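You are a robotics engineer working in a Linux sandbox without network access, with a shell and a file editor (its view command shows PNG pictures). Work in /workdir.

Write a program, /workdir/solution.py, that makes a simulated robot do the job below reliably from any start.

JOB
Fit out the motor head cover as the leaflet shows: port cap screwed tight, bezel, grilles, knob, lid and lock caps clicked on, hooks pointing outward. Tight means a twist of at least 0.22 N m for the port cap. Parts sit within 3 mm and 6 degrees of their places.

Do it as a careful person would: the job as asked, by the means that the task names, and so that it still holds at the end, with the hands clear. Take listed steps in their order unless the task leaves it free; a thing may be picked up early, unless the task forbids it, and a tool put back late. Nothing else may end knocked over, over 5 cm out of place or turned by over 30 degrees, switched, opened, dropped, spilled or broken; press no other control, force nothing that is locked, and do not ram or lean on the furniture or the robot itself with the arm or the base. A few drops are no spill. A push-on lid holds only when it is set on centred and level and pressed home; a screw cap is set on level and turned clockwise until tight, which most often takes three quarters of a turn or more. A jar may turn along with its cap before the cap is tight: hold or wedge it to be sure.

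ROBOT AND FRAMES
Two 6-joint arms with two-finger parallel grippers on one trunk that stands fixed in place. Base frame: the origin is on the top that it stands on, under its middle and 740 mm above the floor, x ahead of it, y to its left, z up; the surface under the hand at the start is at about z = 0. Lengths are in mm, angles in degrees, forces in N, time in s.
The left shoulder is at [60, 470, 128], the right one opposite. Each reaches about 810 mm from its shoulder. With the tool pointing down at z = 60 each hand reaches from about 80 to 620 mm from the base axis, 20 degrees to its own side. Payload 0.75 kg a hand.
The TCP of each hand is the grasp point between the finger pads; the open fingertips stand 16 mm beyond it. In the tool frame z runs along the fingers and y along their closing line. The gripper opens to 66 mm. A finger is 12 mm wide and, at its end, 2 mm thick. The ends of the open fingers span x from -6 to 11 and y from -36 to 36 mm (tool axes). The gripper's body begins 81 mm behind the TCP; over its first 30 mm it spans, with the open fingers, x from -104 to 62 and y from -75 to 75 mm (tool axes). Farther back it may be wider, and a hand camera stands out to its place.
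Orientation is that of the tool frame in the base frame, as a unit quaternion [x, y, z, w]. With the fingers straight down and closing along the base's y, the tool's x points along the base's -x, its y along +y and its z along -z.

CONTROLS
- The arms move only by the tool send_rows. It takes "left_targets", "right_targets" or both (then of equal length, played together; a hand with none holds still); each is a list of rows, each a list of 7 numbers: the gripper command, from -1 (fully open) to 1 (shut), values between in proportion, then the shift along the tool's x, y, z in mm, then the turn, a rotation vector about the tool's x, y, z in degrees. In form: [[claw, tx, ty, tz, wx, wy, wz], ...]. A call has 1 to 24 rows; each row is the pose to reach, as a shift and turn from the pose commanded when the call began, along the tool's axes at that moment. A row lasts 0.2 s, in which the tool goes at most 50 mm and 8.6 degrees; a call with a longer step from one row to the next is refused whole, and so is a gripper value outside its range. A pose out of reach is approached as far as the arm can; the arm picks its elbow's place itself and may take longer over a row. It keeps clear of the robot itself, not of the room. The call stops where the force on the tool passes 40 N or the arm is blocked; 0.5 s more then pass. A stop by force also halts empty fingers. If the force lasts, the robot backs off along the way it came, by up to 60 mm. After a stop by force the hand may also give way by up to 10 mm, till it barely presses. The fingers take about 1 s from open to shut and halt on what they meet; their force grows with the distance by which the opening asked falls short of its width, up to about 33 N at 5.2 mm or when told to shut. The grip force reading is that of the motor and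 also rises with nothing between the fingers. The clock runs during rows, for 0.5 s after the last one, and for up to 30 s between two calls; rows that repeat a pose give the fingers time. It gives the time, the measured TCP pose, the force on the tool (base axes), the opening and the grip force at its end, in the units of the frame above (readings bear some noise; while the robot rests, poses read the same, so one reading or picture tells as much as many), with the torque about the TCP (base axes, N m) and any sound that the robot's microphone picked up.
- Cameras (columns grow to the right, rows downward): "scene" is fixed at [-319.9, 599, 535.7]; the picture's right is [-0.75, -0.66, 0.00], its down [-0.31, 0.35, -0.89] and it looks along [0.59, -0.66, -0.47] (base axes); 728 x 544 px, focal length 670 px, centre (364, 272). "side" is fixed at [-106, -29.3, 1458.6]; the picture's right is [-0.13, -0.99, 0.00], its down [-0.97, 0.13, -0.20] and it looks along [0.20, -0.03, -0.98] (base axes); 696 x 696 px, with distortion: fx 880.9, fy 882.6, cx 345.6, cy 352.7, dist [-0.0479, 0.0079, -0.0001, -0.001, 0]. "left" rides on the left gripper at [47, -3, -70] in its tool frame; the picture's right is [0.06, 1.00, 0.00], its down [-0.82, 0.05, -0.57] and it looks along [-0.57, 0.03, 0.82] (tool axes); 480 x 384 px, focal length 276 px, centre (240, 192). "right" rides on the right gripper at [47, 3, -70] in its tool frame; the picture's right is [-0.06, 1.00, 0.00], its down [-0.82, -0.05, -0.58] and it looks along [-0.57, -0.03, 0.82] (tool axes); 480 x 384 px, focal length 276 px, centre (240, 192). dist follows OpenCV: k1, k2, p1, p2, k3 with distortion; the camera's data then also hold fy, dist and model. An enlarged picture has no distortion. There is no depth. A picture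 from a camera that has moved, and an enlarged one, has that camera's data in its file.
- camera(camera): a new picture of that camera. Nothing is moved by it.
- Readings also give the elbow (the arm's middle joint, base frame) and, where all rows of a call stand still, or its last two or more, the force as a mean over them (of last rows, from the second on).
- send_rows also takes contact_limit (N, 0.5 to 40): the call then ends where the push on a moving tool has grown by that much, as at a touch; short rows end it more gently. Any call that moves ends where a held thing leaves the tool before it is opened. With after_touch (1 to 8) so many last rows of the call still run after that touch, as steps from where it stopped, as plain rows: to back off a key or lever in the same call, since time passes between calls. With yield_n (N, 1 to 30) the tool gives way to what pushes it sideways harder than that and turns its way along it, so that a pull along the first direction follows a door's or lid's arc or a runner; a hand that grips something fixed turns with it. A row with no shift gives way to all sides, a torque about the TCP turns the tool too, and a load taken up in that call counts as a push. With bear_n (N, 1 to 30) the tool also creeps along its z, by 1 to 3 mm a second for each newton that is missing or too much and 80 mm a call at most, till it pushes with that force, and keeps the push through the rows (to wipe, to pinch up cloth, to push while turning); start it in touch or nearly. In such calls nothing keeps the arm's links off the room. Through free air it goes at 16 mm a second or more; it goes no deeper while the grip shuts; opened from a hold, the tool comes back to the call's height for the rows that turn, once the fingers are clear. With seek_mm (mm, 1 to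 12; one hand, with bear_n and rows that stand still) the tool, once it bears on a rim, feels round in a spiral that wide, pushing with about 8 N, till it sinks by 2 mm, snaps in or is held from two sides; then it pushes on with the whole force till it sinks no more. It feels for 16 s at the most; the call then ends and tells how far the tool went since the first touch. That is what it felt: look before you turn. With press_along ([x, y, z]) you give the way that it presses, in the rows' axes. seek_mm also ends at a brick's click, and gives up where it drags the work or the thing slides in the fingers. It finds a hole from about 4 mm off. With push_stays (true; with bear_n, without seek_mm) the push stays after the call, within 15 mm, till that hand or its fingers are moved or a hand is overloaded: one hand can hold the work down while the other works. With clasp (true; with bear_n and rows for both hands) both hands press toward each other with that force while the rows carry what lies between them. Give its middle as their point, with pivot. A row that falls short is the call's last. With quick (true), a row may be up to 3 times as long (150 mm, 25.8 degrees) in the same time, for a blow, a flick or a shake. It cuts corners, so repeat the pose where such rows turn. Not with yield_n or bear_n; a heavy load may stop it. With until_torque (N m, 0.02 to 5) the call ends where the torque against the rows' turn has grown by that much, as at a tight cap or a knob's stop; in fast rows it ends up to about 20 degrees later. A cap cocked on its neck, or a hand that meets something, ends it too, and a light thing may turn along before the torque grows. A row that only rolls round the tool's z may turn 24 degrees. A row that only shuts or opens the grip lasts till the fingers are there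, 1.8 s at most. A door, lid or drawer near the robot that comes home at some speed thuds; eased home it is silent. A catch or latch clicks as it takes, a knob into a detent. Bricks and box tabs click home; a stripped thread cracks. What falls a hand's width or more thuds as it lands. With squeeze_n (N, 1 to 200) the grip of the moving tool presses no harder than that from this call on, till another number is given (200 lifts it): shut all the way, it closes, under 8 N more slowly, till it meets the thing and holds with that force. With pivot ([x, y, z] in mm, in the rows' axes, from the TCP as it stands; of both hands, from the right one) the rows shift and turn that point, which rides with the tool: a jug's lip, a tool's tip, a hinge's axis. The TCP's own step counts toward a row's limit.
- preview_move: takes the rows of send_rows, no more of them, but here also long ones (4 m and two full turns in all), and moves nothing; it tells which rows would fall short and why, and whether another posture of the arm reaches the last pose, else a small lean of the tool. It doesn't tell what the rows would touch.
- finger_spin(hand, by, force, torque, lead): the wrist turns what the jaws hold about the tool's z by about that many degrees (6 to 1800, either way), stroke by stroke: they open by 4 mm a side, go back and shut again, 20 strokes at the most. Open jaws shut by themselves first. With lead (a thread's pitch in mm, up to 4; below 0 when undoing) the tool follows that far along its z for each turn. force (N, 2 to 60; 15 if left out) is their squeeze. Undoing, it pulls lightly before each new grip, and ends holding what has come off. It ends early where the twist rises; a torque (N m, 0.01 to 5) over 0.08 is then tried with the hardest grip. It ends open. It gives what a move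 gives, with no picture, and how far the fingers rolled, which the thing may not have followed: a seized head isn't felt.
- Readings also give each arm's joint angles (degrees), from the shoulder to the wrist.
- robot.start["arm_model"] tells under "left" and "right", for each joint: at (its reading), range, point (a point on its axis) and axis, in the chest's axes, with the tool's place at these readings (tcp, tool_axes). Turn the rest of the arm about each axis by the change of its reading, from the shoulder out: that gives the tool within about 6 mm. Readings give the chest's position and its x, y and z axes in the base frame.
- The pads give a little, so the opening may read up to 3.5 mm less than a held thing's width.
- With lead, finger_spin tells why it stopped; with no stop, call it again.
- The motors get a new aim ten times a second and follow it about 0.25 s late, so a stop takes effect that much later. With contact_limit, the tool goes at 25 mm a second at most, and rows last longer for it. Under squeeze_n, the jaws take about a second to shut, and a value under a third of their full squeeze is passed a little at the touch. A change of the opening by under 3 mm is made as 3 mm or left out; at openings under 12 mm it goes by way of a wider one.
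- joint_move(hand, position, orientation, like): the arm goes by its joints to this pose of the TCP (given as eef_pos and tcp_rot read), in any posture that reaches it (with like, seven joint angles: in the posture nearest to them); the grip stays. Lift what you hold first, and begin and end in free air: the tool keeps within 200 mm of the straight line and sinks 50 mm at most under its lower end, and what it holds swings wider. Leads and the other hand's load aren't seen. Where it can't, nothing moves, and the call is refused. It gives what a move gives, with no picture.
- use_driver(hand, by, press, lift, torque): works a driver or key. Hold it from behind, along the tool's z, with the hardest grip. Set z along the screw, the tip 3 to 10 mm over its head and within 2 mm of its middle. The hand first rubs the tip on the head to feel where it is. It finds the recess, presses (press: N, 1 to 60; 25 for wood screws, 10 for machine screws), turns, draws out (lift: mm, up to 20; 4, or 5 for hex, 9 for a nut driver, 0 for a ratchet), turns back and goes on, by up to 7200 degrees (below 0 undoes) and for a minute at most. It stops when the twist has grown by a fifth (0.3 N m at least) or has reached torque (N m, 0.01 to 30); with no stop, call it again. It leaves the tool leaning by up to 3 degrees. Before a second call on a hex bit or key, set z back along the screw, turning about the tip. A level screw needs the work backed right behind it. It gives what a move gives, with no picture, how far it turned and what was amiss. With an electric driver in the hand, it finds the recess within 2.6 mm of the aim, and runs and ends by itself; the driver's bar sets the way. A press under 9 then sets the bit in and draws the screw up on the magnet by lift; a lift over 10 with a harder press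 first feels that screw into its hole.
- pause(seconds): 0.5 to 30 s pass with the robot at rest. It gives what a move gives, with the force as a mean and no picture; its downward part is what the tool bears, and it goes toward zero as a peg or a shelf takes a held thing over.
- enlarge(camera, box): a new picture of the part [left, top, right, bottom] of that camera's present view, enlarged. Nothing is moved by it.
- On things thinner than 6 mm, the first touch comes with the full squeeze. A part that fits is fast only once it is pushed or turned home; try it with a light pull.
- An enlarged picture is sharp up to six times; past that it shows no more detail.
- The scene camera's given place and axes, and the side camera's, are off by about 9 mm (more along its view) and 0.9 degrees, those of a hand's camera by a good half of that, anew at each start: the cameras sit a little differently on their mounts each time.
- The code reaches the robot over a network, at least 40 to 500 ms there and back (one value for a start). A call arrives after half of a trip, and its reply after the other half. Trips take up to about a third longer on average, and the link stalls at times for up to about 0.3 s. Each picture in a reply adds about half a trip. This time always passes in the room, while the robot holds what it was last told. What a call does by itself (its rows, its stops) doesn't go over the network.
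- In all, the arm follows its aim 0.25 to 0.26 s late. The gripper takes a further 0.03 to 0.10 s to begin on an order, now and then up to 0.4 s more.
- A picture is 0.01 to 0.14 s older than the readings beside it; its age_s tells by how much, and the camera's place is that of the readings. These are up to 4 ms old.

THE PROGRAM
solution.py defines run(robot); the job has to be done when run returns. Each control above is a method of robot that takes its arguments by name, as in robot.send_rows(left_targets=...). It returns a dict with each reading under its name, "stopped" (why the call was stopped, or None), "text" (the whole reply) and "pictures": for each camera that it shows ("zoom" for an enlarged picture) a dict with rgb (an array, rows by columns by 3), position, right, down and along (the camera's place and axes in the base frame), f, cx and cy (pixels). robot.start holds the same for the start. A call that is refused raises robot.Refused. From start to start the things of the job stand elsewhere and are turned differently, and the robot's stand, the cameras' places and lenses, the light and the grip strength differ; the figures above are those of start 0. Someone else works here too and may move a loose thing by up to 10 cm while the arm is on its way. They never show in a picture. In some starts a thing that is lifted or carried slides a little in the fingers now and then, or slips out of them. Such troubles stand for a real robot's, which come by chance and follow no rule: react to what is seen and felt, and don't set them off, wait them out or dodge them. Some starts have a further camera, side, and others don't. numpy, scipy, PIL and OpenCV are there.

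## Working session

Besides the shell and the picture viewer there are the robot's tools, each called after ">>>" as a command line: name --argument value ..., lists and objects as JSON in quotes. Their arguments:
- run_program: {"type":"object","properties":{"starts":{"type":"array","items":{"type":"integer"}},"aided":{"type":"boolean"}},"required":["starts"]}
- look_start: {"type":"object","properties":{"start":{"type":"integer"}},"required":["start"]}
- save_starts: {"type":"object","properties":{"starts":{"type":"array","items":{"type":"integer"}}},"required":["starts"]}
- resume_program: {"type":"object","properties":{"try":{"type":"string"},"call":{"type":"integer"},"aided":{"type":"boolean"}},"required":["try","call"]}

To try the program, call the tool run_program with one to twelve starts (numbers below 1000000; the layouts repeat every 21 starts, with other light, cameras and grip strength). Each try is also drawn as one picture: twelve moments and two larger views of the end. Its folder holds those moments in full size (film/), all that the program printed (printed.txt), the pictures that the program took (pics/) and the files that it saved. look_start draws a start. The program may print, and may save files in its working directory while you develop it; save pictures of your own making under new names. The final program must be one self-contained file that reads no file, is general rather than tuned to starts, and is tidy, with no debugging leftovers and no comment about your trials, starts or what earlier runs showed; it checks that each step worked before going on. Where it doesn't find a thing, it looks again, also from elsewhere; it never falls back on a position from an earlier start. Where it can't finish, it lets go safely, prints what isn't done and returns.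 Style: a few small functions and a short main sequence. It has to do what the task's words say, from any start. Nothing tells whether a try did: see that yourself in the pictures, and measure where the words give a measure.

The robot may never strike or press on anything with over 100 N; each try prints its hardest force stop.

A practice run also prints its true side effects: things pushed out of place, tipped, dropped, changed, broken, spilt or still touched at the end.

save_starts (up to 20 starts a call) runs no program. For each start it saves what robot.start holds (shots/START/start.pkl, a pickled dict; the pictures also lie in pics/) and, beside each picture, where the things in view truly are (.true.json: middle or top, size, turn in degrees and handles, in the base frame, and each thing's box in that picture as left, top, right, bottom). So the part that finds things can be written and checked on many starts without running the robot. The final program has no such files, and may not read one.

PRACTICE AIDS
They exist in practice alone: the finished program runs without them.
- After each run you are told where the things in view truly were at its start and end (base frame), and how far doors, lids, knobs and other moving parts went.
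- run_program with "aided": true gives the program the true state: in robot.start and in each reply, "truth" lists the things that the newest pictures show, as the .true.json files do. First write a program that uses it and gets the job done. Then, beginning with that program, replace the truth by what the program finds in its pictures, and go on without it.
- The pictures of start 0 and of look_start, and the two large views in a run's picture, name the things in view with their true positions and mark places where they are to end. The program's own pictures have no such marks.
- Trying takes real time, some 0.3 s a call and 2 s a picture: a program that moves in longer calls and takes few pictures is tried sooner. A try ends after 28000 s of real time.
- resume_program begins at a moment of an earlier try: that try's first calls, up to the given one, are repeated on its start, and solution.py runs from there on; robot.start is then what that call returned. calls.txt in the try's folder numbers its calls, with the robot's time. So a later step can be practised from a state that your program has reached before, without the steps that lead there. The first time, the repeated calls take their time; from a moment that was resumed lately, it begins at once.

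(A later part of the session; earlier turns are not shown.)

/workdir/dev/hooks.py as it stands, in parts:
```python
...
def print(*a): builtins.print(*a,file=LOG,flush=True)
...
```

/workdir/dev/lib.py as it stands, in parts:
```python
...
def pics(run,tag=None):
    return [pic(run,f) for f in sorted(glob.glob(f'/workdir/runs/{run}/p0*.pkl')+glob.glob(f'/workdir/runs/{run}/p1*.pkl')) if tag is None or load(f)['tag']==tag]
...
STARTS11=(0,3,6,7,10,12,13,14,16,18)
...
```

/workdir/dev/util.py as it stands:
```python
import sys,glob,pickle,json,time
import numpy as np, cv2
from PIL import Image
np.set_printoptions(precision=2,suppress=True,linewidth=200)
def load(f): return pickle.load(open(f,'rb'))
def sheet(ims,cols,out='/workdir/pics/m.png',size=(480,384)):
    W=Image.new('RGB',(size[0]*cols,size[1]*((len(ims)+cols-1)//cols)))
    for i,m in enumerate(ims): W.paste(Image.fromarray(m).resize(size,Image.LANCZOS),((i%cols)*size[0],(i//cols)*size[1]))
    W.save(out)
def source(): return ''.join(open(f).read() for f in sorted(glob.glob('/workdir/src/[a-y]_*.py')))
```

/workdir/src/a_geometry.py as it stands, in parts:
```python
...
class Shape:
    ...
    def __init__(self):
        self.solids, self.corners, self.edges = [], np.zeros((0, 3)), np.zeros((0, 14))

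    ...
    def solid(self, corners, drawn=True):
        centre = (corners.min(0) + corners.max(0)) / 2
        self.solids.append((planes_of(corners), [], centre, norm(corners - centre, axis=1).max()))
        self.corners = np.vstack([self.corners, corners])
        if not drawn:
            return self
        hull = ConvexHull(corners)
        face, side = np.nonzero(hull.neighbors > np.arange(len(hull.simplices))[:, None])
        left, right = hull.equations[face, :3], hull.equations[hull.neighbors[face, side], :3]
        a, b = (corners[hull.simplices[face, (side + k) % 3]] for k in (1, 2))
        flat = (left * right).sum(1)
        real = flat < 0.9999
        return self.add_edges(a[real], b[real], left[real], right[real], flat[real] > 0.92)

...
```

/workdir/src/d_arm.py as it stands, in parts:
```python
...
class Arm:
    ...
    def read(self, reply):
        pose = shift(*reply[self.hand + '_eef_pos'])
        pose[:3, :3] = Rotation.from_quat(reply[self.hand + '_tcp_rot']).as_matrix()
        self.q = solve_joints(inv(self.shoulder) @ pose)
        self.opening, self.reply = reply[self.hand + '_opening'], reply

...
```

```bash
cd /workdir && cat dev/build.py dev/hooks.py dev/lib.py dev/x3.py
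```

```text
import sys,glob
src=''.join(open(f).read() for f in sorted(glob.glob('/workdir/src/[a-z]_*.py')))
for f in sys.argv[1:]: src+='\n\n'+open('/workdir/dev/'+f+'.py').read()
compile(src,'solution.py','exec'); open('/workdir/solution.py','w').write(src)
import pickle,time,traceback,builtins
np.set_printoptions(precision=2,suppress=True,linewidth=220)
LOG=open('log.txt','w'); T0=time.time(); DATA={}
def print(*a): builtins.print(*a,file=LOG,flush=True)
def dump(name,x): pickle.dump(x,open(name+'.pkl','wb'))
class Spy:
    def __init__(s,robot): s.r=robot; s.n=0; s.start=robot.start; s.Refused=robot.Refused; s.truth={}; s.note(robot.start)
    def note(s,r):
        s.last=r
    def __getattr__(s,name):
        def call(**k):
            r=getattr(s.r,name)(**k); s.n+=1; s.note(r)
            extra={k:v for k,v in r.items() if not k.startswith(('left','right','chest')) and k not in('t','text','pictures','truth','taken') and v}
            if extra and name!='preview_move': print(f'  [{s.n}] {name}',extra)
            if name=='send_rows' and 'out of reach' in r['text']: print(f'  [{s.n}] SHORT',[l for l in r['text'].split(chr(10)) if 'reach' in l])
            return r
        return call
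_look=Arm.look
def look(self,window=None):
    p=_look(self,window); p.n=self.robot.n
    d=dict(next(iter(self.robot.last['pictures'].values()))); d['rgb']=cv2.imencode('.png',d['rgb'])[1]
    dump('p%04d'%p.n,dict(data=d,hand=self.hand,q=p.q,pose=p.pose,opening=p.opening,mount=self.model.mount,truth=self.robot.last.get('truth'),tag=DATA.get('tag'),
        things=[(t.kind.name,t.pose,t.fitted) for t in DATA['world'].things] if 'world' in DATA else []))
    return p
Arm.look=look
_sight=sight_cover
def sight_cover(arm,picture,*a,**k):
    f=_sight(arm,picture,*a,**k); T=picture.pose@inv(arm.model.mount); e=to_vector(shift(*-T[:3,3])@inv(f.pose)@inv(picture.pose)@shift(*T[:3,3]))
    print(f'  [{picture.n}] cover {f.score:.2f} n={f.count}',e); return f
from util import *
exec(source())
np.set_printoptions(precision=2,suppress=True,linewidth=200)
def overlay(pic,items,k=1,text=''):
    im=cv2.resize(np.clip(255*(pic.rgb/255)**.75,0,255).astype(np.uint8),None,fx=k,fy=k,interpolation=cv2.INTER_CUBIC)
    for j,(shape,pose,bl) in enumerate(items):
        pts,_,_=shape.outline(inv(pose)[:3,3],2/k/pic.f); sp=apply(pose,pts)
        for u in (pic.project(sp[in_view(pic,sp,bl)])+.5)*k: im[int(u[1]),int(u[0])]=[(0,255,255),(255,0,255),(255,255,0),(0,255,0)][j%4]
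    cv2.putText(im,text,(3,14),0,.5,(255,0,0),2)
    return im
class Fake:
    def __init__(s,n): s.start=load(f'/workdir/shots/{n}/start.pkl')
    def camera(s,camera): return dict(pictures={camera:s.pic})
def truth(n):
    T={}
    for c in('side','scene','left','right'):
        for t in json.load(open(f'/workdir/shots/{n}/pics/000_{c}.true.json'))['things']: T[t['name'],tuple(t['centre'])]=t
    return list(T.values())
def pic(run,n):
    d=load(n if isinstance(n,str) else f'/workdir/runs/{run}/p{n:04d}.pkl'); D=dict(d['data']); D['rgb']=cv2.imdecode(D['rgb'],1); p=Picture(D); p.raw=D['rgb']
    p.__dict__.update({k:v for k,v in d.items() if k!='data'}); p.fingers=(fingers(p.opening),inv(p.mount),1.); p.n=int(n[-8:-4]) if isinstance(n,str) else n; p.run=run; return p
def pics(run,tag=None):
    return [pic(run,f) for f in sorted(glob.glob(f'/workdir/runs/{run}/p0*.pkl')+glob.glob(f'/workdir/runs/{run}/p1*.pkl')) if tag is None or load(f)['tag']==tag]
NAMES={'red rocker switch':RED_SWITCH,'green rocker switch':GREEN_SWITCH,'pilot lens':LENS,'speed controller':CONTROLLER,'tool outlet':OUTLET,'port seal':SEAL,'cover handle':HANDLE,'exhaust filter':FILTER,'cord hook':HOOK,'switch bezel':BEZEL,'speed knob':KNOB,'outlet lid':LID,'port cap':CAP,'exhaust grille':GRILLE}
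STARTS11=(0,3,6,7,10,12,13,14,16,18)
def baseframe(l,r):
    d=l[:2,3]-r[:2,3]; return shift(*(l[:2,3]+r[:2,3])/2)@turn('z',np.degrees(np.arctan2(d[1],d[0]))-90)@shift(-60)
def truthpose(t):
    T=shift(*t['centre'][:2],0)@turn('z',t['yaw']+90); return T@shift(0,9.5,0) if 'hook' in t['name'] else T
def run(robot):
    robot=Spy(robot); world=World(); arms=[Arm(robot,h) for h in('left','right')]; jid=[]
    try:
        for a in arms:
            a.reset(a.joints(shift(z=20)@a.tool)); calibrate_mount(a)
        for a in arms:
            DATA['tag']='cal'; calibrate(a,world); print(a.hand,to_vector(a.model.base),a.model.offsets,a.model.values[11:],time.time()-T0)
            rng=np.random.default_rng(0)
            for k in range(8):
                for _ in range(500):
                    p=pointing([rng.uniform(-80,100),rng.uniform(-100,100),rng.uniform(95,110)],-90*a.side,rng.uniform(0,30))
                    if a.reaches(shift(z=20)@p): break
                a.follow(route(a,world,p,66)); q=a.joints(p)
                amp,ks=[([.7,1,.5,.3,.3,.5],(1.1,-.95,.8,-.7,.6,-.5,.4,0)),([.6,1.3,.6,.3,.3,.5],(1.1,-.95,.8,-.7,.6,-.5,.4,0)),
                        ([.6,1.,.5,.3,.3,.5],(1.1,1.1,-.9,-.9,.7,.7,-.5,-.5,0)),([.6,1.3,-.6,.3,.3,.5],(1.1,-1,.9,-.82,.74,-.66,.58,-.5,.42,-.35,0))][k%4]
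                a.send([q-sag(q)+np.array(amp)*c for c in ks]); jid.append((k%4,a.hand,a.aim,a.q))
            DATA['tag']='leaf'; p=pointing([40,130*a.side,230],-35*a.side,5)
            a.follow(route(a,world,p,66)); a.look()
            DATA['tag']='survey'
            for b,r,z,ln in((45,380,220,-15),(68,350,220,-15),(92,310,220,-15),(100,170,220,-15),(60,170,220,-15),(20,170,220,-15),(-15,180,220,-15),(-3,370,220,-15),(22,380,220,-15)):
                a.follow(a.swing(a.tool,polar(a,b,r,z,ln))); a.look()
            a.follow(a.swing(a.tool,polar(a,5,270,200,-25)))
    except Exception: print(traceback.format_exc())
    dump('jid',jid); dump('models',{a.hand:a.model.__dict__ for a in arms}); print(time.time()-T0)
```

View /workdir/start0/pics/000_scene.png

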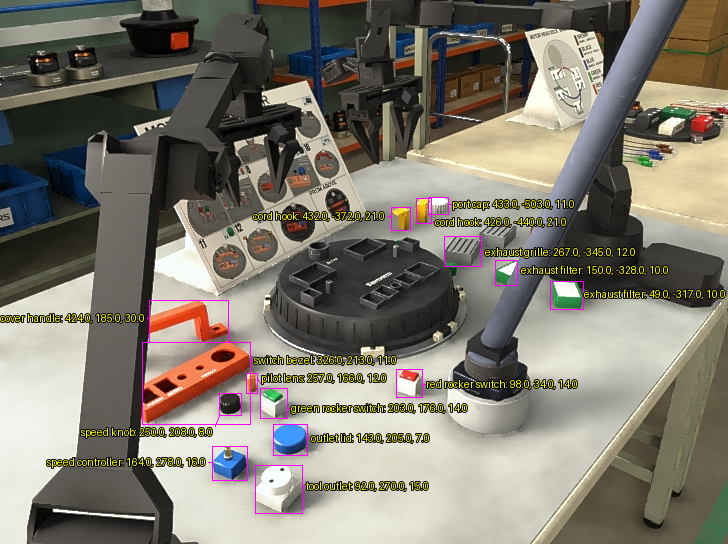

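View /workdir/start0/pics/000_side.png

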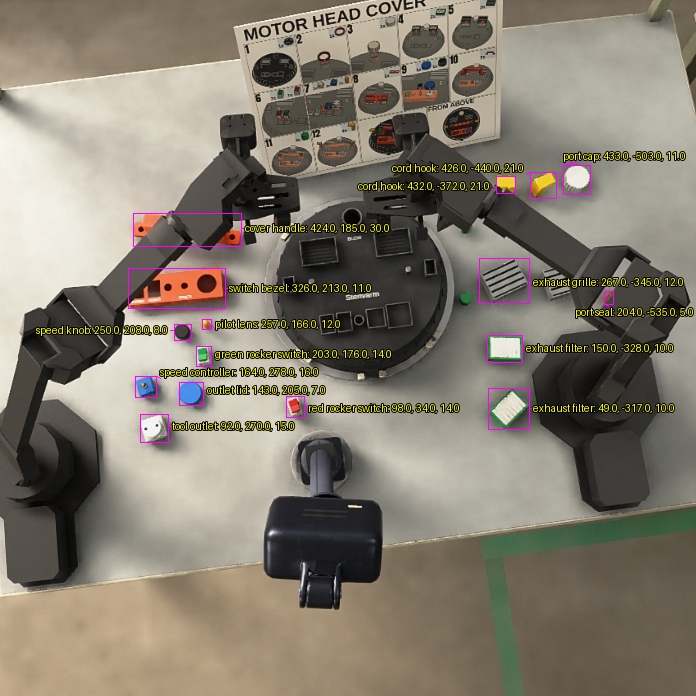

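```bash
cd /workdir && cat dev/util.py dev/t4.py dev/bundle.py dev/parts.py; ls runs | tail -30; ls runs/011_start0; ls pics | head -50; cat shots/0/pics/000_side.true.json | head -c 2500
```

```text
import sys,glob,pickle,json,time
import numpy as np, cv2
from PIL import Image
np.set_printoptions(precision=2,suppress=True,linewidth=200)
def load(f): return pickle.load(open(f,'rb'))
def sheet(ims,cols,out='/workdir/pics/m.png',size=(480,384)):
    W=Image.new('RGB',(size[0]*cols,size[1]*((len(ims)+cols-1)//cols)))
    for i,m in enumerate(ims): W.paste(Image.fromarray(m).resize(size,Image.LANCZOS),((i%cols)*size[0],(i//cols)*size[1]))
    W.save(out)
def source(): return ''.join(open(f).read() for f in sorted(glob.glob('/workdir/src/[a-y]_*.py')))
from lib import *
import collections
ST=collections.defaultdict(list); ims=[]; TB=[]
for s in STARTS11:
    R=f'011_start{s}'; M=load(f'../runs/{R}/models.pkl'); B=baseframe(M['left']['base'],M['right']['base']); err=[]
    for p in pics(R,'survey'):
        lum=p.rgb.mean(2); sel=(lum>np.percentile(lum,65))&(lum<np.percentile(lum,95)); tb=np.median(p.rgb[sel],0); TB.append(tb)
        hsv=cv2.cvtColor((p.rgb/tb).astype('f4'),cv2.COLOR_RGB2HSV)
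        for t in truth(s):
            k=NAMES[t['name']]; T=inv(p.pose)@B@truthpose(t)
            if not in_view(p,apply(T,k.shape.corners),[p.fingers,(COVER_BODY,inv(p.pose),0)]).all() or norm(T[:3,3])>420: continue
            f=fit(p,k.shape,T,doubt([4,4,.5,.2,.2,2]),[p.fingers]); m=np.zeros(lum.shape,'u1')
            cv2.fillConvexPoly(m,cv2.convexHull(p.project(apply(f.pose,k.shape.corners)).round().astype('i4')),1)
            x=hsv[m>0]; c=x[x[:,1]>.3]; h=(c[:,0]+60)%360-60 if len(c)>3 else np.array([np.nan])
            ST[k.name].append([f.score,np.median(h),len(c)/len(x),np.percentile(x[:,1],85),np.median(x[:,2])]); err.append(norm((inv(T)@f.pose)[:2,3]))
    print(s,np.percentile(err,[50,95]),end=' ')
print(); TB=np.array(TB); print(np.percentile(TB.mean(1),[0,10,50,90,100]),np.percentile(TB/TB.mean(1)[:,None],[0,100],axis=0))
for k,v in ST.items(): print('%-13s'%k,len(v),*np.nanpercentile(v,[2,50,98],axis=0).T)
from util import *
exec(open('/workdir/src/a_geometry.py').read()+open('/workdir/src/c_vision.py').read())
def nearest_disp(shape,pts,along,widths):
    a,b=shape.edges[:,:3],shape.edges[:,3:6]; d=b-a; L=norm(d,axis=1); u=d/L[:,None]
    t=np.clip(pts@u.T-(a*u).sum(1),-.05,L+.05); c=a[None]+t[...,None]*u[None]-pts[:,None]
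    cost=norm(c,axis=2)+3*(1-np.abs(along@u.T))+np.abs(widths[:,None]-shape.edges[:,13]); k=cost.argmin(1)
    return c[np.arange(len(pts)),k]
def samples(pic,shape,pose,blockers,most=700):
    pts,al,w=shape.outline(inv(pose)[:3,3],2.5/pic.f); s=np.nonzero(in_view(pic,apply(pose,pts),blockers))[0]; s=s[::len(s)//most+1]
    pts,al,w=pts[s],al[s],w[s]; sp=apply(pose,pts); ac=np.cross(sp,al@pose[:3,:3].T); ac/=norm(ac[:,:2],axis=1)[:,None]
    pull=ac@pose[:3,:3]*(pic.f/sp[:,2:]); return pts,al,w,pic.project(sp),ac[:,:2],pull,np.c_[pull,np.radians(np.cross(pts,pull))]
def bundle(build,P,free,views,blurs=(2,1.5,1.2,1,.8,.8,.8),sig=2.):
    """views: dict(pic,pose,motions,blockers,arg,group)"""
    P=dict(P); P0=dict(P); groups=sorted({v.get('group',i) for i,v in enumerate(views)},key=str); n=len(free); Z={g:None for g in groups}
    for blur in blurs:
        cache={}; N=n+6*len(groups); H=np.zeros((N,N)); g=np.zeros(N)
        for i,v in enumerate(views):
            arg=v.get('arg')
            if arg not in cache: cache[arg]=[build(P,arg)]+[build({**P,k:P[k]+.02},arg) for k in free]
            S=cache[arg]; pts,al,w,px,nn,pull,J=samples(v['pic'],S[0],v['pose'],v.get('blockers',()),v.get('most',500))
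            if len(pts)<10: continue
            b=blur*v.get('scale',1)
            off,st=v['pic'].edges_near(px,nn,w*norm(pull,axis=1),int(3*b)+3)
            be=st*np.exp(-.5*(off/b)**2); tot=be.sum(1)+1e-9; r=(be*off).sum(1)/tot; wt=tot/(tot+.25)/b**2; v['score']=be.max(1).mean(); v['rms']=np.sqrt((wt*r*r).sum()/wt.sum())
            Jp=np.array([(np.clip(nearest_disp(s,pts,al,w)/.02,-3,3)*pull).sum(1) for s in S[1:]]).reshape(n,len(pts)).T
            k=groups.index(v.get('group',i)); A=np.c_[Jp,J@v['motions']]; ix=np.r_[np.arange(n),n+6*k+np.arange(6)]
            H[np.ix_(ix,ix)]+=(A.T*wt)@A; g[ix]+=(A.T*wt)@r
        z=np.concatenate([[(P[k]-P0[k])/sig**2 for k in free]]+[np.zeros(6) if Z[q] is None else Z[q] for q in groups])
        H+=np.diag([1/sig**2]*n+[1]*(N-n)); d=np.linalg.solve(H,g-z)
        for j,k in enumerate(free): P[k]+=d[j]
        for k,q in enumerate(groups): Z[q]=d[n+6*k:n+6*k+6]+(0 if Z[q] is None else Z[q])
        for i,v in enumerate(views): k=groups.index(v.get('group',i)); v['pose']=v['pose']@screw(v['motions']@d[n+6*k:n+6*k+6])
    sd=np.sqrt(np.diag(np.linalg.inv(H)))[:n]
    print(', '.join(f'{k}={P[k]:.2f}({s:.2f})' for k,s in zip(free,sd)),'| score %.2f rms %.2f'%(np.mean([v.get('score',0) for v in views]),np.mean([v.get('rms',0) for v in views])))
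    return P
def overlay(pic,items,k=1,text=''):
    im=cv2.resize(np.clip(255*(pic.rgb/255)**.75,0,255).astype(np.uint8),None,fx=k,fy=k,interpolation=cv2.INTER_CUBIC)
    for j,(shape,pose,bl) in enumerate(items):
        pts,_,_=shape.outline(inv(pose)[:3,3],2/k/pic.f); sp=apply(pose,pts)
        for u in (pic.project(sp[in_view(pic,sp,bl)])+.5)*k: im[int(u[1]),int(u[0])]=[(0,255,255),(255,0,255),(255,255,0),(0,255,0)][j%4]
    cv2.putText(im,text,(3,14),0,.5,(255,0,0),2)
    return im
def mount(h):
    s=1 if h=='left' else -1; d=load('/workdir/shots/0/start.pkl'); p=Picture(d['pictures'][h])
    T=shift(*d[h+'_eef_pos']); T[:3,:3]=Rotation.from_quat(d[h+'_tcp_rot']).as_matrix(); return inv(T)@p.pose
MOUNT={h:mount(h) for h in('left','right')}
from kin2 import *
KIN={'left':np.r_[-1.19,-0.19,-0.51,1.62,-1.13,1.71, 0,0.02,0.1,0.07,0.1,0, [0]*6, -0.24,0.07,0.1,-0.1,0.08,0.17, -0.09,-0.01,-0.85,-0.08,0.15,0, -0.12,0.23,0.37,-0.65,0.09,0],
'right':np.r_[-1.72,-0.66,0.01,3.05,2.88,0.36, 0,0.01,-0.01,0.28,0.24,0,[0]*6, 0.3,0.12,0.26,-0.12,-0.13,-0.17, 0.07,0.01,0.87,0.28,0.53,0, -0.22,0.05,0.91,0.74,-0.65,0]}
def cyl(r,h,b,z0=0,**k): return lathe((r,z0),(r,h-b),(r-b,h),**k)
def switch(P,a=None):
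    S=Shape().solid(box(28,20,0,P['h'],P['b']))
    for s in(1,-1): S.solid(apply(shift(s*P['rx'],0,P['rz'])@turn('y',-s*P['ra']),box(P['rl'],P['rw'],-5,0,P['rb'])))
    return S
def lens(P,a=None): return Shape().solid(lathe((P['r'],0),(P['r'],P['h1']),(P['r2'],P['h2']),(0.01,24)))
def ctl(P,a=None): return Shape().solid(box(28,26,0,P['h'],P['b'])).solid(cyl(P['r1'],P['h1'],.8,P['h'],n=20)).solid(cyl(P['r2'],P['h2'],.8,P['h1'],n=20))
def outlet(P,a=None): return Shape().solid(box(36,36,0,P['h'],P['b'])).solid(cyl(P['r'],P['h2'],P['b2'],P['h'])).line(circle(P['hr'],P['h2'],0,P['hy'],12)).line(circle(P['hr'],P['h2'],0,-P['hy'],12))
def cap(P,a=None): return Shape().solid(lathe((P['r'],0),(P['r'],P['h']-P['b']),(P['r']-P['b2'],P['h'])))
def seal(P,a=None): return Shape().solid(lathe((P['r']-P['b'],0),(P['r'],P['b2']),(P['r'],P['h']-P['b2']),(P['r']-P['b'],P['h']))).hole(circle(P['ri'],P['h']),12).line(circle(P['ri2'],P['zi']))
def filt(P,a=None):
    S=Shape().solid(box(P['dx'],P['dy'],0,P['h'],P['b'])).line(rect(P['ix'],P['iy'],P['h']))
    return S
def hook(P,a=None): return Shape().solid(box(22,P['w'],0,P['h'],P['b'])).solid(box(P['ax'],P['l'],P['z0'],P['h']-.05,P['b'],0,-P['w']/2-P['l']/2+3))
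def grille(P,a=None):
    S=Shape().solid(box(P['dx'],P['dy'],0,P['h'],P['b']))
    for k in(-1.5,-.5,.5,1.5): S.line(rect(P['sw'],P['iy'],P['h'],k*P['pitch']))
    for s in(1,-1): S.add_edges(np.array([[s*P['ix']/2,-P['iy']/2,P['h']]]),np.array([[s*P['ix']/2,P['iy']/2,P['h']]]),S.UP,S.UP)
    return S
def bezel(P,a=None):
    S=Shape().solid(box(P['dx'],P['dy'],0,P['h'],P['b'])); h=P['h']; o=P['o']
    for y in(63,35): S.hole(rect(P['sx'],P['sy'],h,0,y+o),25)
    return S.hole(circle(P['r1'],h,0,11+o,20),25).hole(circle(P['r2'],h,0,-17+o,20),25).hole(circle(P['r3'],h,0,-55+o),25)
def handle(P,a=None):
    S=Shape().solid(box(P['bx'],P['by'],P['z0'],P['h'],P['b']))
    for s in(1,-1):
        S.solid(box(P['ux'],P['uy'],2,P['z0']+4,P['b2'],0,s*P['uc'])).solid(box(P['fx'],P['fy'],0,P['fh'],.3,0,s*(93-P['fy']/2))).hole(circle(P['r'],P['fh'],0,s*80,20),12)
    return S
M={'switch':(switch,dict(h=20,b=1,rx=5.5,rz=26,ra=10,rl=11,rw=15,rb=1),[],[1]),
'lens':(lens,dict(r=6,h1=20.5,r2=3.6,h2=23),['r'],[2]),'ctl':(ctl,dict(h=15,b=1,r1=4.5,h1=18,r2=2.5,h2=32),[],[3]),
'outlet':(outlet,dict(h=16,b=1.2,r=16,h2=30,b2=1.2,hr=2.5,hy=9.5),[],[4]),'seal':(seal,dict(r=23,b=.8,b2=1,h=9,ri=17.7,ri2=17,zi=1),['r'],[5]),
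'filter':(filt,dict(dx=39,dy=55,h=20,b=.8,ix=33.5,iy=49.5),['dy'],[7]),'hook':(hook,dict(w=14,h=42,b=1.2,ax=21.8,l=22,z0=35),[],[8,10]),
'knob':(cap,dict(r=12.6,h=16,b=1.5,b2=1.5),['r'],[12]),'lid':(cap,dict(r=19.5,h=14,b=1.5,b2=1.5),['r'],[13]),'cap':(cap,dict(r=21.5,h=22,b=1.5,b2=1.5),['r'],[14]),
'grille':(grille,dict(dx=50,dy=66,h=24,b=.4,sw=7,pitch=10.5,ix=45.5,iy=61.5),['dy'],[15]),'lock':(cap,dict(r=10,h=16,b=1.5,b2=1.5),['r'],[16]),
'bezel':(bezel,dict(dx=50,dy=162,h=21,b=.4,o=0,sx=30,sy=22,r1=7,r2=6,r3=17.5),['dy'],[11]),
'handle':(handle,dict(bx=22,by=136,z0=44,h=60,b=2,ux=20,uy=14,uc=61,b2=1.5,fx=24,fy=28,fh=8,r=5.5),[],[6])}
def truthpose(t):
    T=shift(*t['centre'][:2],0)@turn('z',t['yaw']+90)
    return T@shift(0,9.5,0) if 'hook' in t['name'] else T
if __name__=='__main__':
    TR=json.load(open('../shots/0/pics/000_side.true.json'))['things']+[dict(name='lock',centre=[246,-276,8],yaw=0)]
    ims=[]
    allp=[]
    for f in sorted(glob.glob('../runs/005_start0/part*.pkl')):
        d=load(f); h=d['h']; q=base0.ik(h,d['p'],d['R']); Mt=MOUNT[h]@to_pose(ME['006_start0'+h])
        if abs(d['q'][5]-q[4])>5: continue
        allp.append((f.split('part')[-1][:-4],d,model(h,q,grav(h,q),KIN[h])@Mt@to_pose(KIN[h][18:24]),Mt))
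    for k in sys.argv[1:] or M:
        b,P,fixed,idx=M[k]; S=b(P); views=[]
        for i in idx:
            W=truthpose(TR[i])
            for name,d,cam,Mt in allp:
                T=inv(cam)@W
                if not(name.startswith(f'{i}_') or k in('bezel','handle') and 'z' not in name and norm(T[:3,3])<300): continue
                pic=Picture(d['pic']); bl=[(fingers(66.),inv(Mt),1.)]
                if 'z' in name: f=fit(pic,S,last,doubt([.3,.3,.3,.2,.2,2]),bl)
                else: f=fit(pic,S,T,doubt([3,3,2,.3,.3,2]),bl,100); last=f.pose
                if f.count>40: views.append(dict(pic=pic,pose=f.pose,motions=doubt([3,3,3,.3,.3,2]),blockers=bl,name=name,T=T,scale=1.5 if 'z' in name else 1))
        print(k,end=' '); P=bundle(b,P,[x for x in P if x not in fixed],views,blurs=(4,3,3,2,2,1.5,1.5,1,1,.8,.8))
        print('    ',[to_vector(inv(v['T'])@v['pose'])[[0,1,2,5]].round(1).tolist() for v in views if 'z' in v['name'] or k in('bezel','handle')][:4])
        for v in [v for v in views if 'z' in v['name'] or k in('bezel','handle') and v['name'].startswith(f'{idx[0]}_')][-2:]: ims.append(overlay(v['pic'],[(b(P),v['pose'],v['blockers'])],1))
    sheet(ims[1::2] if len(ims)>8 else ims,4)
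003_start0
004_start0
005_start0
006_start0
006_start21
007_start0
007_start5
008_start0
008_start5
009_start1
009_start11
009_start2
009_start4
009_start8
009_start9
010_start11
010_start2
010_start8
011_start0
011_start10
011_start12
011_start13
011_start14
011_start16
011_start18
011_start3
011_start6
011_start7
calls.txt
film
film.png
jid.pkl
log.txt
models.pkl
p0004.pkl
p0006.pkl
p0008.pkl
p0012.pkl
p0014.pkl
p0016.pkl
p0018.pkl
p0020.pkl
p0022.pkl
p0024.pkl
p0026.pkl
p0028.pkl
p0030.pkl
p0032.pkl
p0034.pkl
p0052.pkl
p0054.pkl
p0056.pkl
p0058.pkl
p0060.pkl
p0062.pkl
p0064.pkl
p0066.pkl
p0068.pkl
p0070.pkl
p0073.pkl
p0075.pkl
p0077.pkl
p0079.pkl
p0081.pkl
p0083.pkl
p0085.pkl
p0087.pkl
p0089.pkl
p0107.pkl
p0109.pkl
p0111.pkl
p0113.pkl
p0115.pkl
p0117.pkl
p0119.pkl
p0121.pkl
p0123.pkl
p0125.pkl
pics
printed.txt
solution.py
m.png
m2.png
m3.png
m_leaf.png
m_scene.png
m_side.png
{"time_s": 0.0, "things": [{"name": "red rocker switch", "centre": [98.0, 34.0, 14.0], "size": [20.0, 28.0, 27.0], "yaw": -77.0, "tilt": 0, "foot_top_z": [0.0, 27.0], "box": [286, 396, 304, 417]}, {"name": "green rocker switch", "centre": [203.0, 176.0, 14.0], "size": [20.0, 28.0, 27.0], "yaw": -89.0, "tilt": 0, "foot_top_z": [0.0, 27.0], "box": [196, 346, 211, 366]}, {"name": "pilot lens", "centre": [257.0, 166.0, 12.0], "size": [12.0, 12.0, 24.0], "yaw": -80.0, "tilt": 0, "foot_top_z": [0.0, 24.0], "box": [202, 319, 211, 329]}, {"name": "speed controller", "centre": [164.0, 278.0, 16.0], "size": [26.0, 28.0, 32.0], "yaw": -77.0, "tilt": 0, "foot_top_z": [0.0, 32.0], "box": [135, 376, 156, 397]}, {"name": "tool outlet", "centre": [92.0, 270.0, 15.0], "size": [36.0, 36.0, 30.0], "yaw": -79.0, "tilt": 0, "foot_top_z": [0.0, 30.0], "box": [140, 414, 168, 442]}, {"name": "port seal", "centre": [204.0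, -535.0, 5.0], "size": [46.0, 46.0, 9.0], "yaw": -110.0, "tilt": 0, "foot_top_z": [0.0, 9.0], "box": [604, 291, 613, 304]}, {"name": "cover handle", "centre": [424.0, 185.0, 30.0], "size": [186.0, 24.0, 60.0], "yaw": -103.0, "tilt": 0, "foot_top_z": [0.0, 60.0], "handles": [[424.0, 185.0, 51.0]], "box": [133, 213, 241, 246]}, {"name": "exhaust filter", "centre": [150.0, -328.0, 10.0], "size": [55.0, 39.0, 20.0], "yaw": -99.0, "tilt": 0, "foot_top_z": [0.0, 20.0], "box": [487, 335, 522, 362]}, {"name": "cord hook", "centre": [432.0, -372.0, 21.0], "size": [33.0, 22.0, 42.0], "yaw": 81.0, "tilt": 0, "foot_top_z": [0.0, 42.0], "box": [496, 176, 515, 193]}, {"name": "exhaust filter", "centre": [49.0, -317.0, 10.0], "size": [55.0, 39.0, 20.0], "yaw": -54.0, "tilt": 0, "foot_top_z": [0.0, 20.0], "box": [488, 388, 529, 429]}, {"name": "cord hook", "centre": [426.0, -440.0, 21.0], "size": [33.0, 22.0, 42.0], "yaw": -72.0, "tilt": 0, "foot_top_z": [0.0, 42.0], "box": [530, 172, 556, 198]}, {"name": "switch bezel", "centre": [326.0, 213.0, 11.0], "size": [162.0, 50.0, 21.0], "yaw": -92.0, "tilt": 0, "foot_top_z": [0.0, 21.0], "box": [128, 268, 225, 308]}, {"name": "speed knob", "centre": [250.0, 208.0, 8.0], "size": [26.0, 26.0, 16.0], "yaw": -115.0, "tilt": 0, "foot_top_z": [0.0, 16.0], "box": [174, 324, 191, 340]}, {"name": "outlet lid", "centre": [143.0, 205.0, 7.0], "size": [39.0, 39.0, 14.0], "yaw": -102.0, "tilt": 0, "foot_top_z": [0.0, 14.0], "box": [179, 382, 203, 405]}, {"name": "port cap", "centre": [433.0, -503.0, 11.0], "size": [44.0, 44.0, 22.0], "yaw": -72.0,
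```

```bash
cd /workdir/dev && cat > t5.py <<'EOF'
from lib import *
P=pics('011_start'+sys.argv[1],'survey')
sheet([p.raw for p in P],5,size=(384,307))
EOF
python3 t5.py 3
```

```text
(no output)
```

View /workdir/pics/m.png

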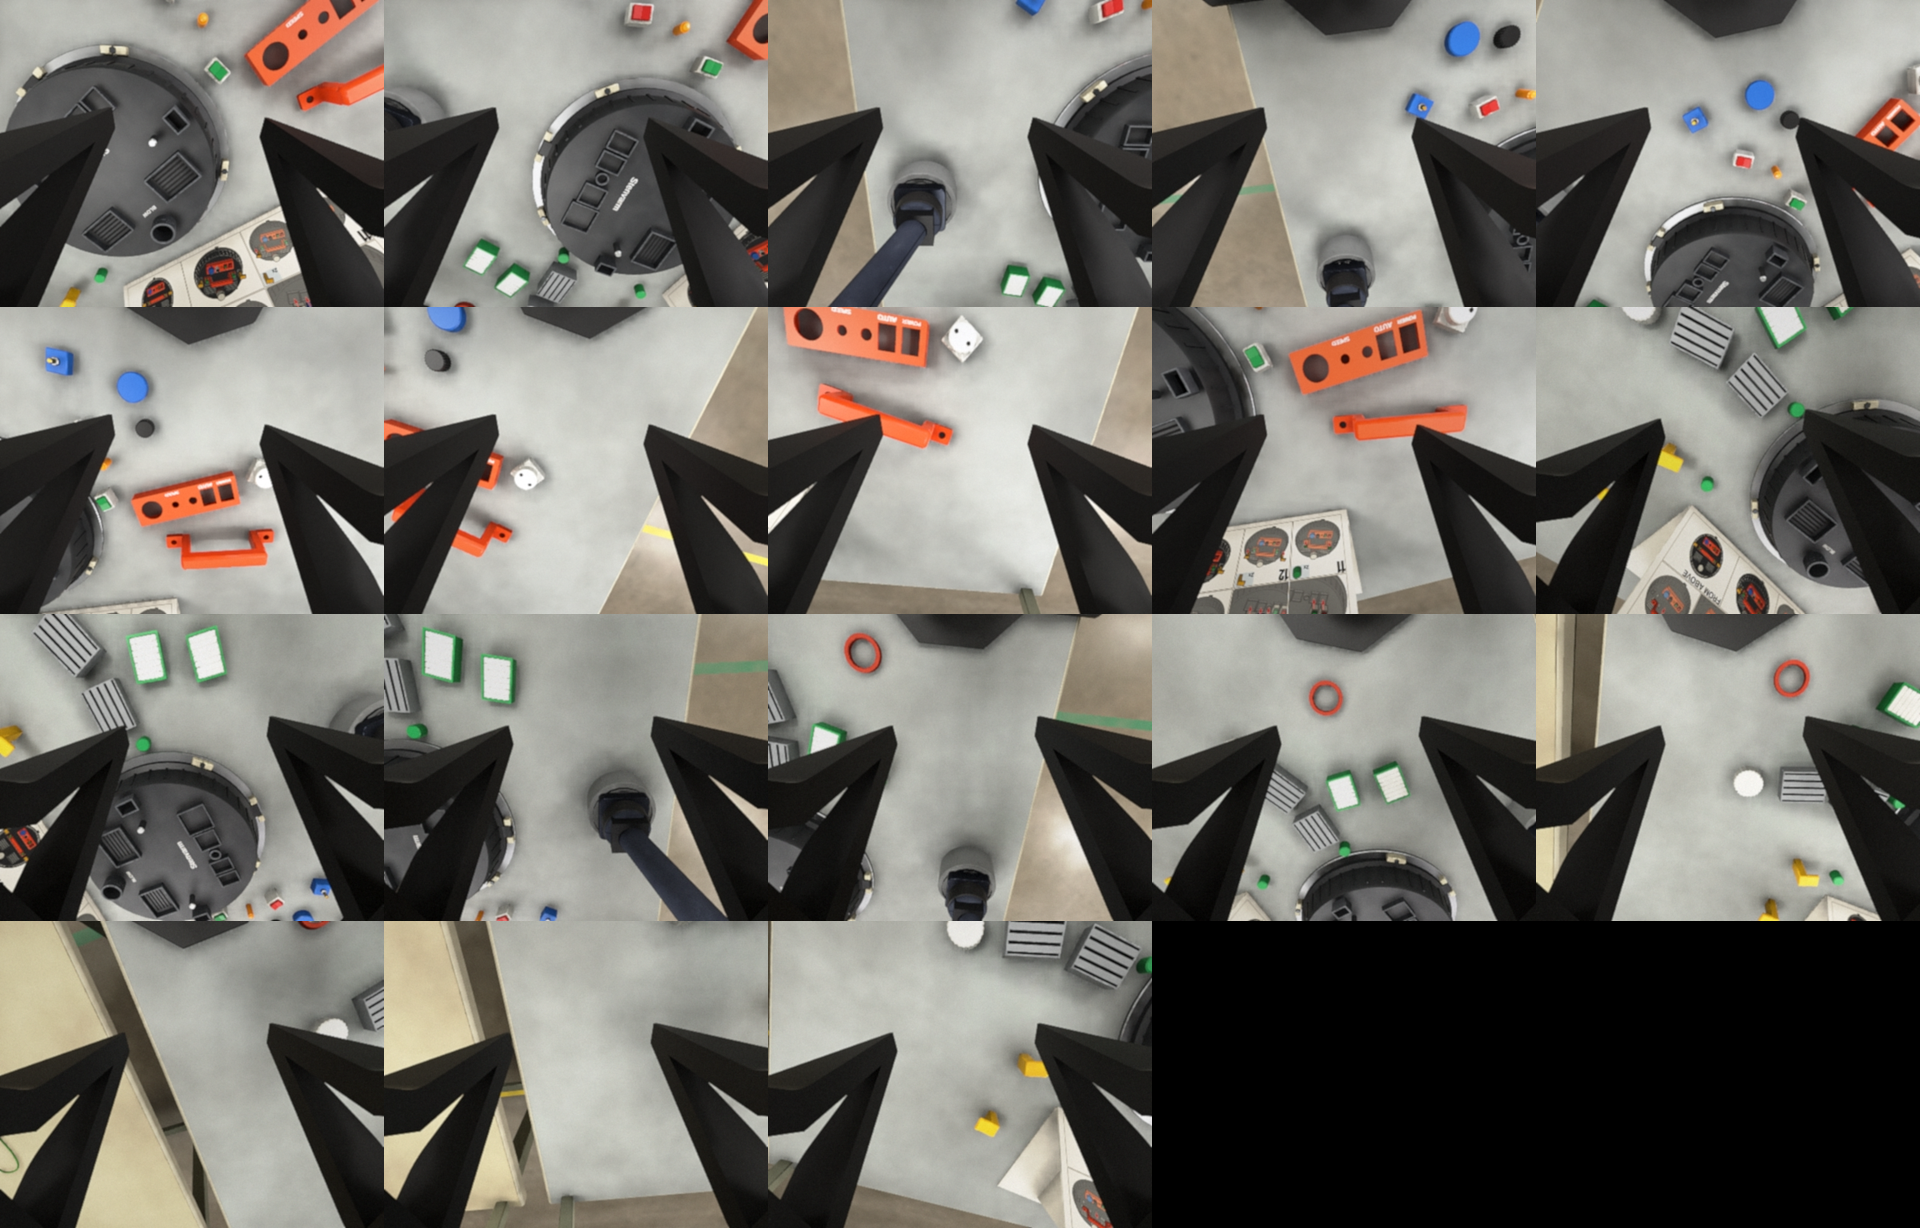

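```bash
cd /workdir && python3 - <<'EOF'
import re
s=open('src/a_geometry.py').read()
s=s.replace("self.solids, self.corners, self.edges = [], np.zeros((0, 3)), np.zeros((0, 14))","self.solids, self.hulls, self.corners, self.edges = [], [], np.zeros((0, 3)), np.zeros((0, 14))")
s=s.replace("        self.corners = np.vstack([self.corners, corners])\n","        self.hulls.append(corners)\n        self.corners = np.vstack(self.hulls)\n")
open('src/a_geometry.py','w').write(s)
EOF
cat > dev/t6.py <<'EOF'
from lib import *
# table level per picture, gradient stats
for s in STARTS11:
    P=pics(f'011_start{s}')
    for h in('left','right'):
        out=[]
        for p in P:
            if p.hand!=h or p.tag=='cal' or p.opening<60: continue
            lum=p.rgb.mean(2); sel=(lum>np.percentile(lum,65))&(lum<=np.percentile(lum,95)); tb=np.median(p.rgb[sel],0)
            g=np.hypot(*np.gradient(p.tone.mean(2)))
            out.append([*tb,np.percentile(g[sel],90)])
        out=np.array(out); print(s,h,out[0],out[:,1].round(),(out[:,0]/out[:,2]).std().round(3))
EOF
cd dev && python3 t6.py
```

```text
0 left [238.14 228.02 208.66   0.51] [228. 186. 214. 214. 233. 209. 228. 228. 189. 235. 236.] 0.031
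0 right [201.49 197.75 181.44   1.19] [198. 180. 185. 195. 201. 226. 187. 181. 200. 204. 197.] 0.023
3 left [205.84 206.55 199.19   0.6 ] [207. 193. 179. 186. 189. 184. 184. 200. 209. 207. 178.] 0.005
3 right [192.28 192.83 182.54   0.61] [193. 171. 179. 172. 168. 178. 178. 196. 187. 195. 191.] 0.038
6 left [227.13 221.39 213.6    0.34] [221. 189. 201. 216. 202. 219. 220. 239. 218. 240. 229.] 0.019
6 right [190.85 188.56 183.09   0.55] [189. 161. 181. 177. 176. 189. 186. 184. 186. 189. 199.] 0.019
7 left [245.6  246.92 243.63   0.37] [247. 185. 220. 212. 197. 211. 210. 211. 249. 250. 230.] 0.017
7 right [187.77 183.51 175.02   1.04] [184. 185. 185. 194. 210. 209. 204. 193. 181. 186. 187.] 0.014
10 left [193.47 202.86 195.46   0.35] [203. 241. 216. 230. 246. 254. 185. 208. 198. 216. 221.] 0.008
10 right [237.09 243.28 228.33   0.82] [243. 214. 242. 234. 254. 254. 252. 239. 248. 225. 243.] 0.013
12 left [222.19 224.12 223.05   0.76] [224. 166. 209. 208. 198. 215. 226. 253. 240. 224. 232.] 0.047
12 right [182.08 190.52 191.53   0.82] [191. 162. 176. 162. 194. 190. 169. 183. 189. 194. 178.] 0.011
13 left [253.82 253.99 235.52   0.35] [254. 222. 220. 241. 254. 228. 215. 223. 250. 254. 251.] 0.033
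13 right [209.04 211.35 196.43   0.59] [211. 191. 203. 226. 239. 241. 250. 223. 219. 206. 217.] 0.013
14 left [181.4  188.06 190.95   0.45] [188. 165. 188. 188. 170. 186. 183. 190. 210. 204. 189.] 0.018
14 right [191.13 192.49 182.11   0.89] [192. 182. 174. 194. 187. 198. 200. 180. 198. 207. 213.] 0.011
16 left [205.58 208.68 202.69   0.84] [209. 187. 192. 200. 174. 193. 195. 198. 193. 213. 207.] 0.009
16 right [229.92 218.6  200.78   0.79] [219. 191. 179. 186. 177. 193. 189. 204. 207. 225. 211.] 0.008
18 left [218.18 208.82 194.19   0.51] [209. 162. 168. 167. 192. 175. 189. 208. 195. 187. 194.] 0.01
18 right [182.65 180.85 169.44   0.91] [181. 175. 181. 174. 170. 190. 177. 179. 183. 178. 196.] 0.021
```

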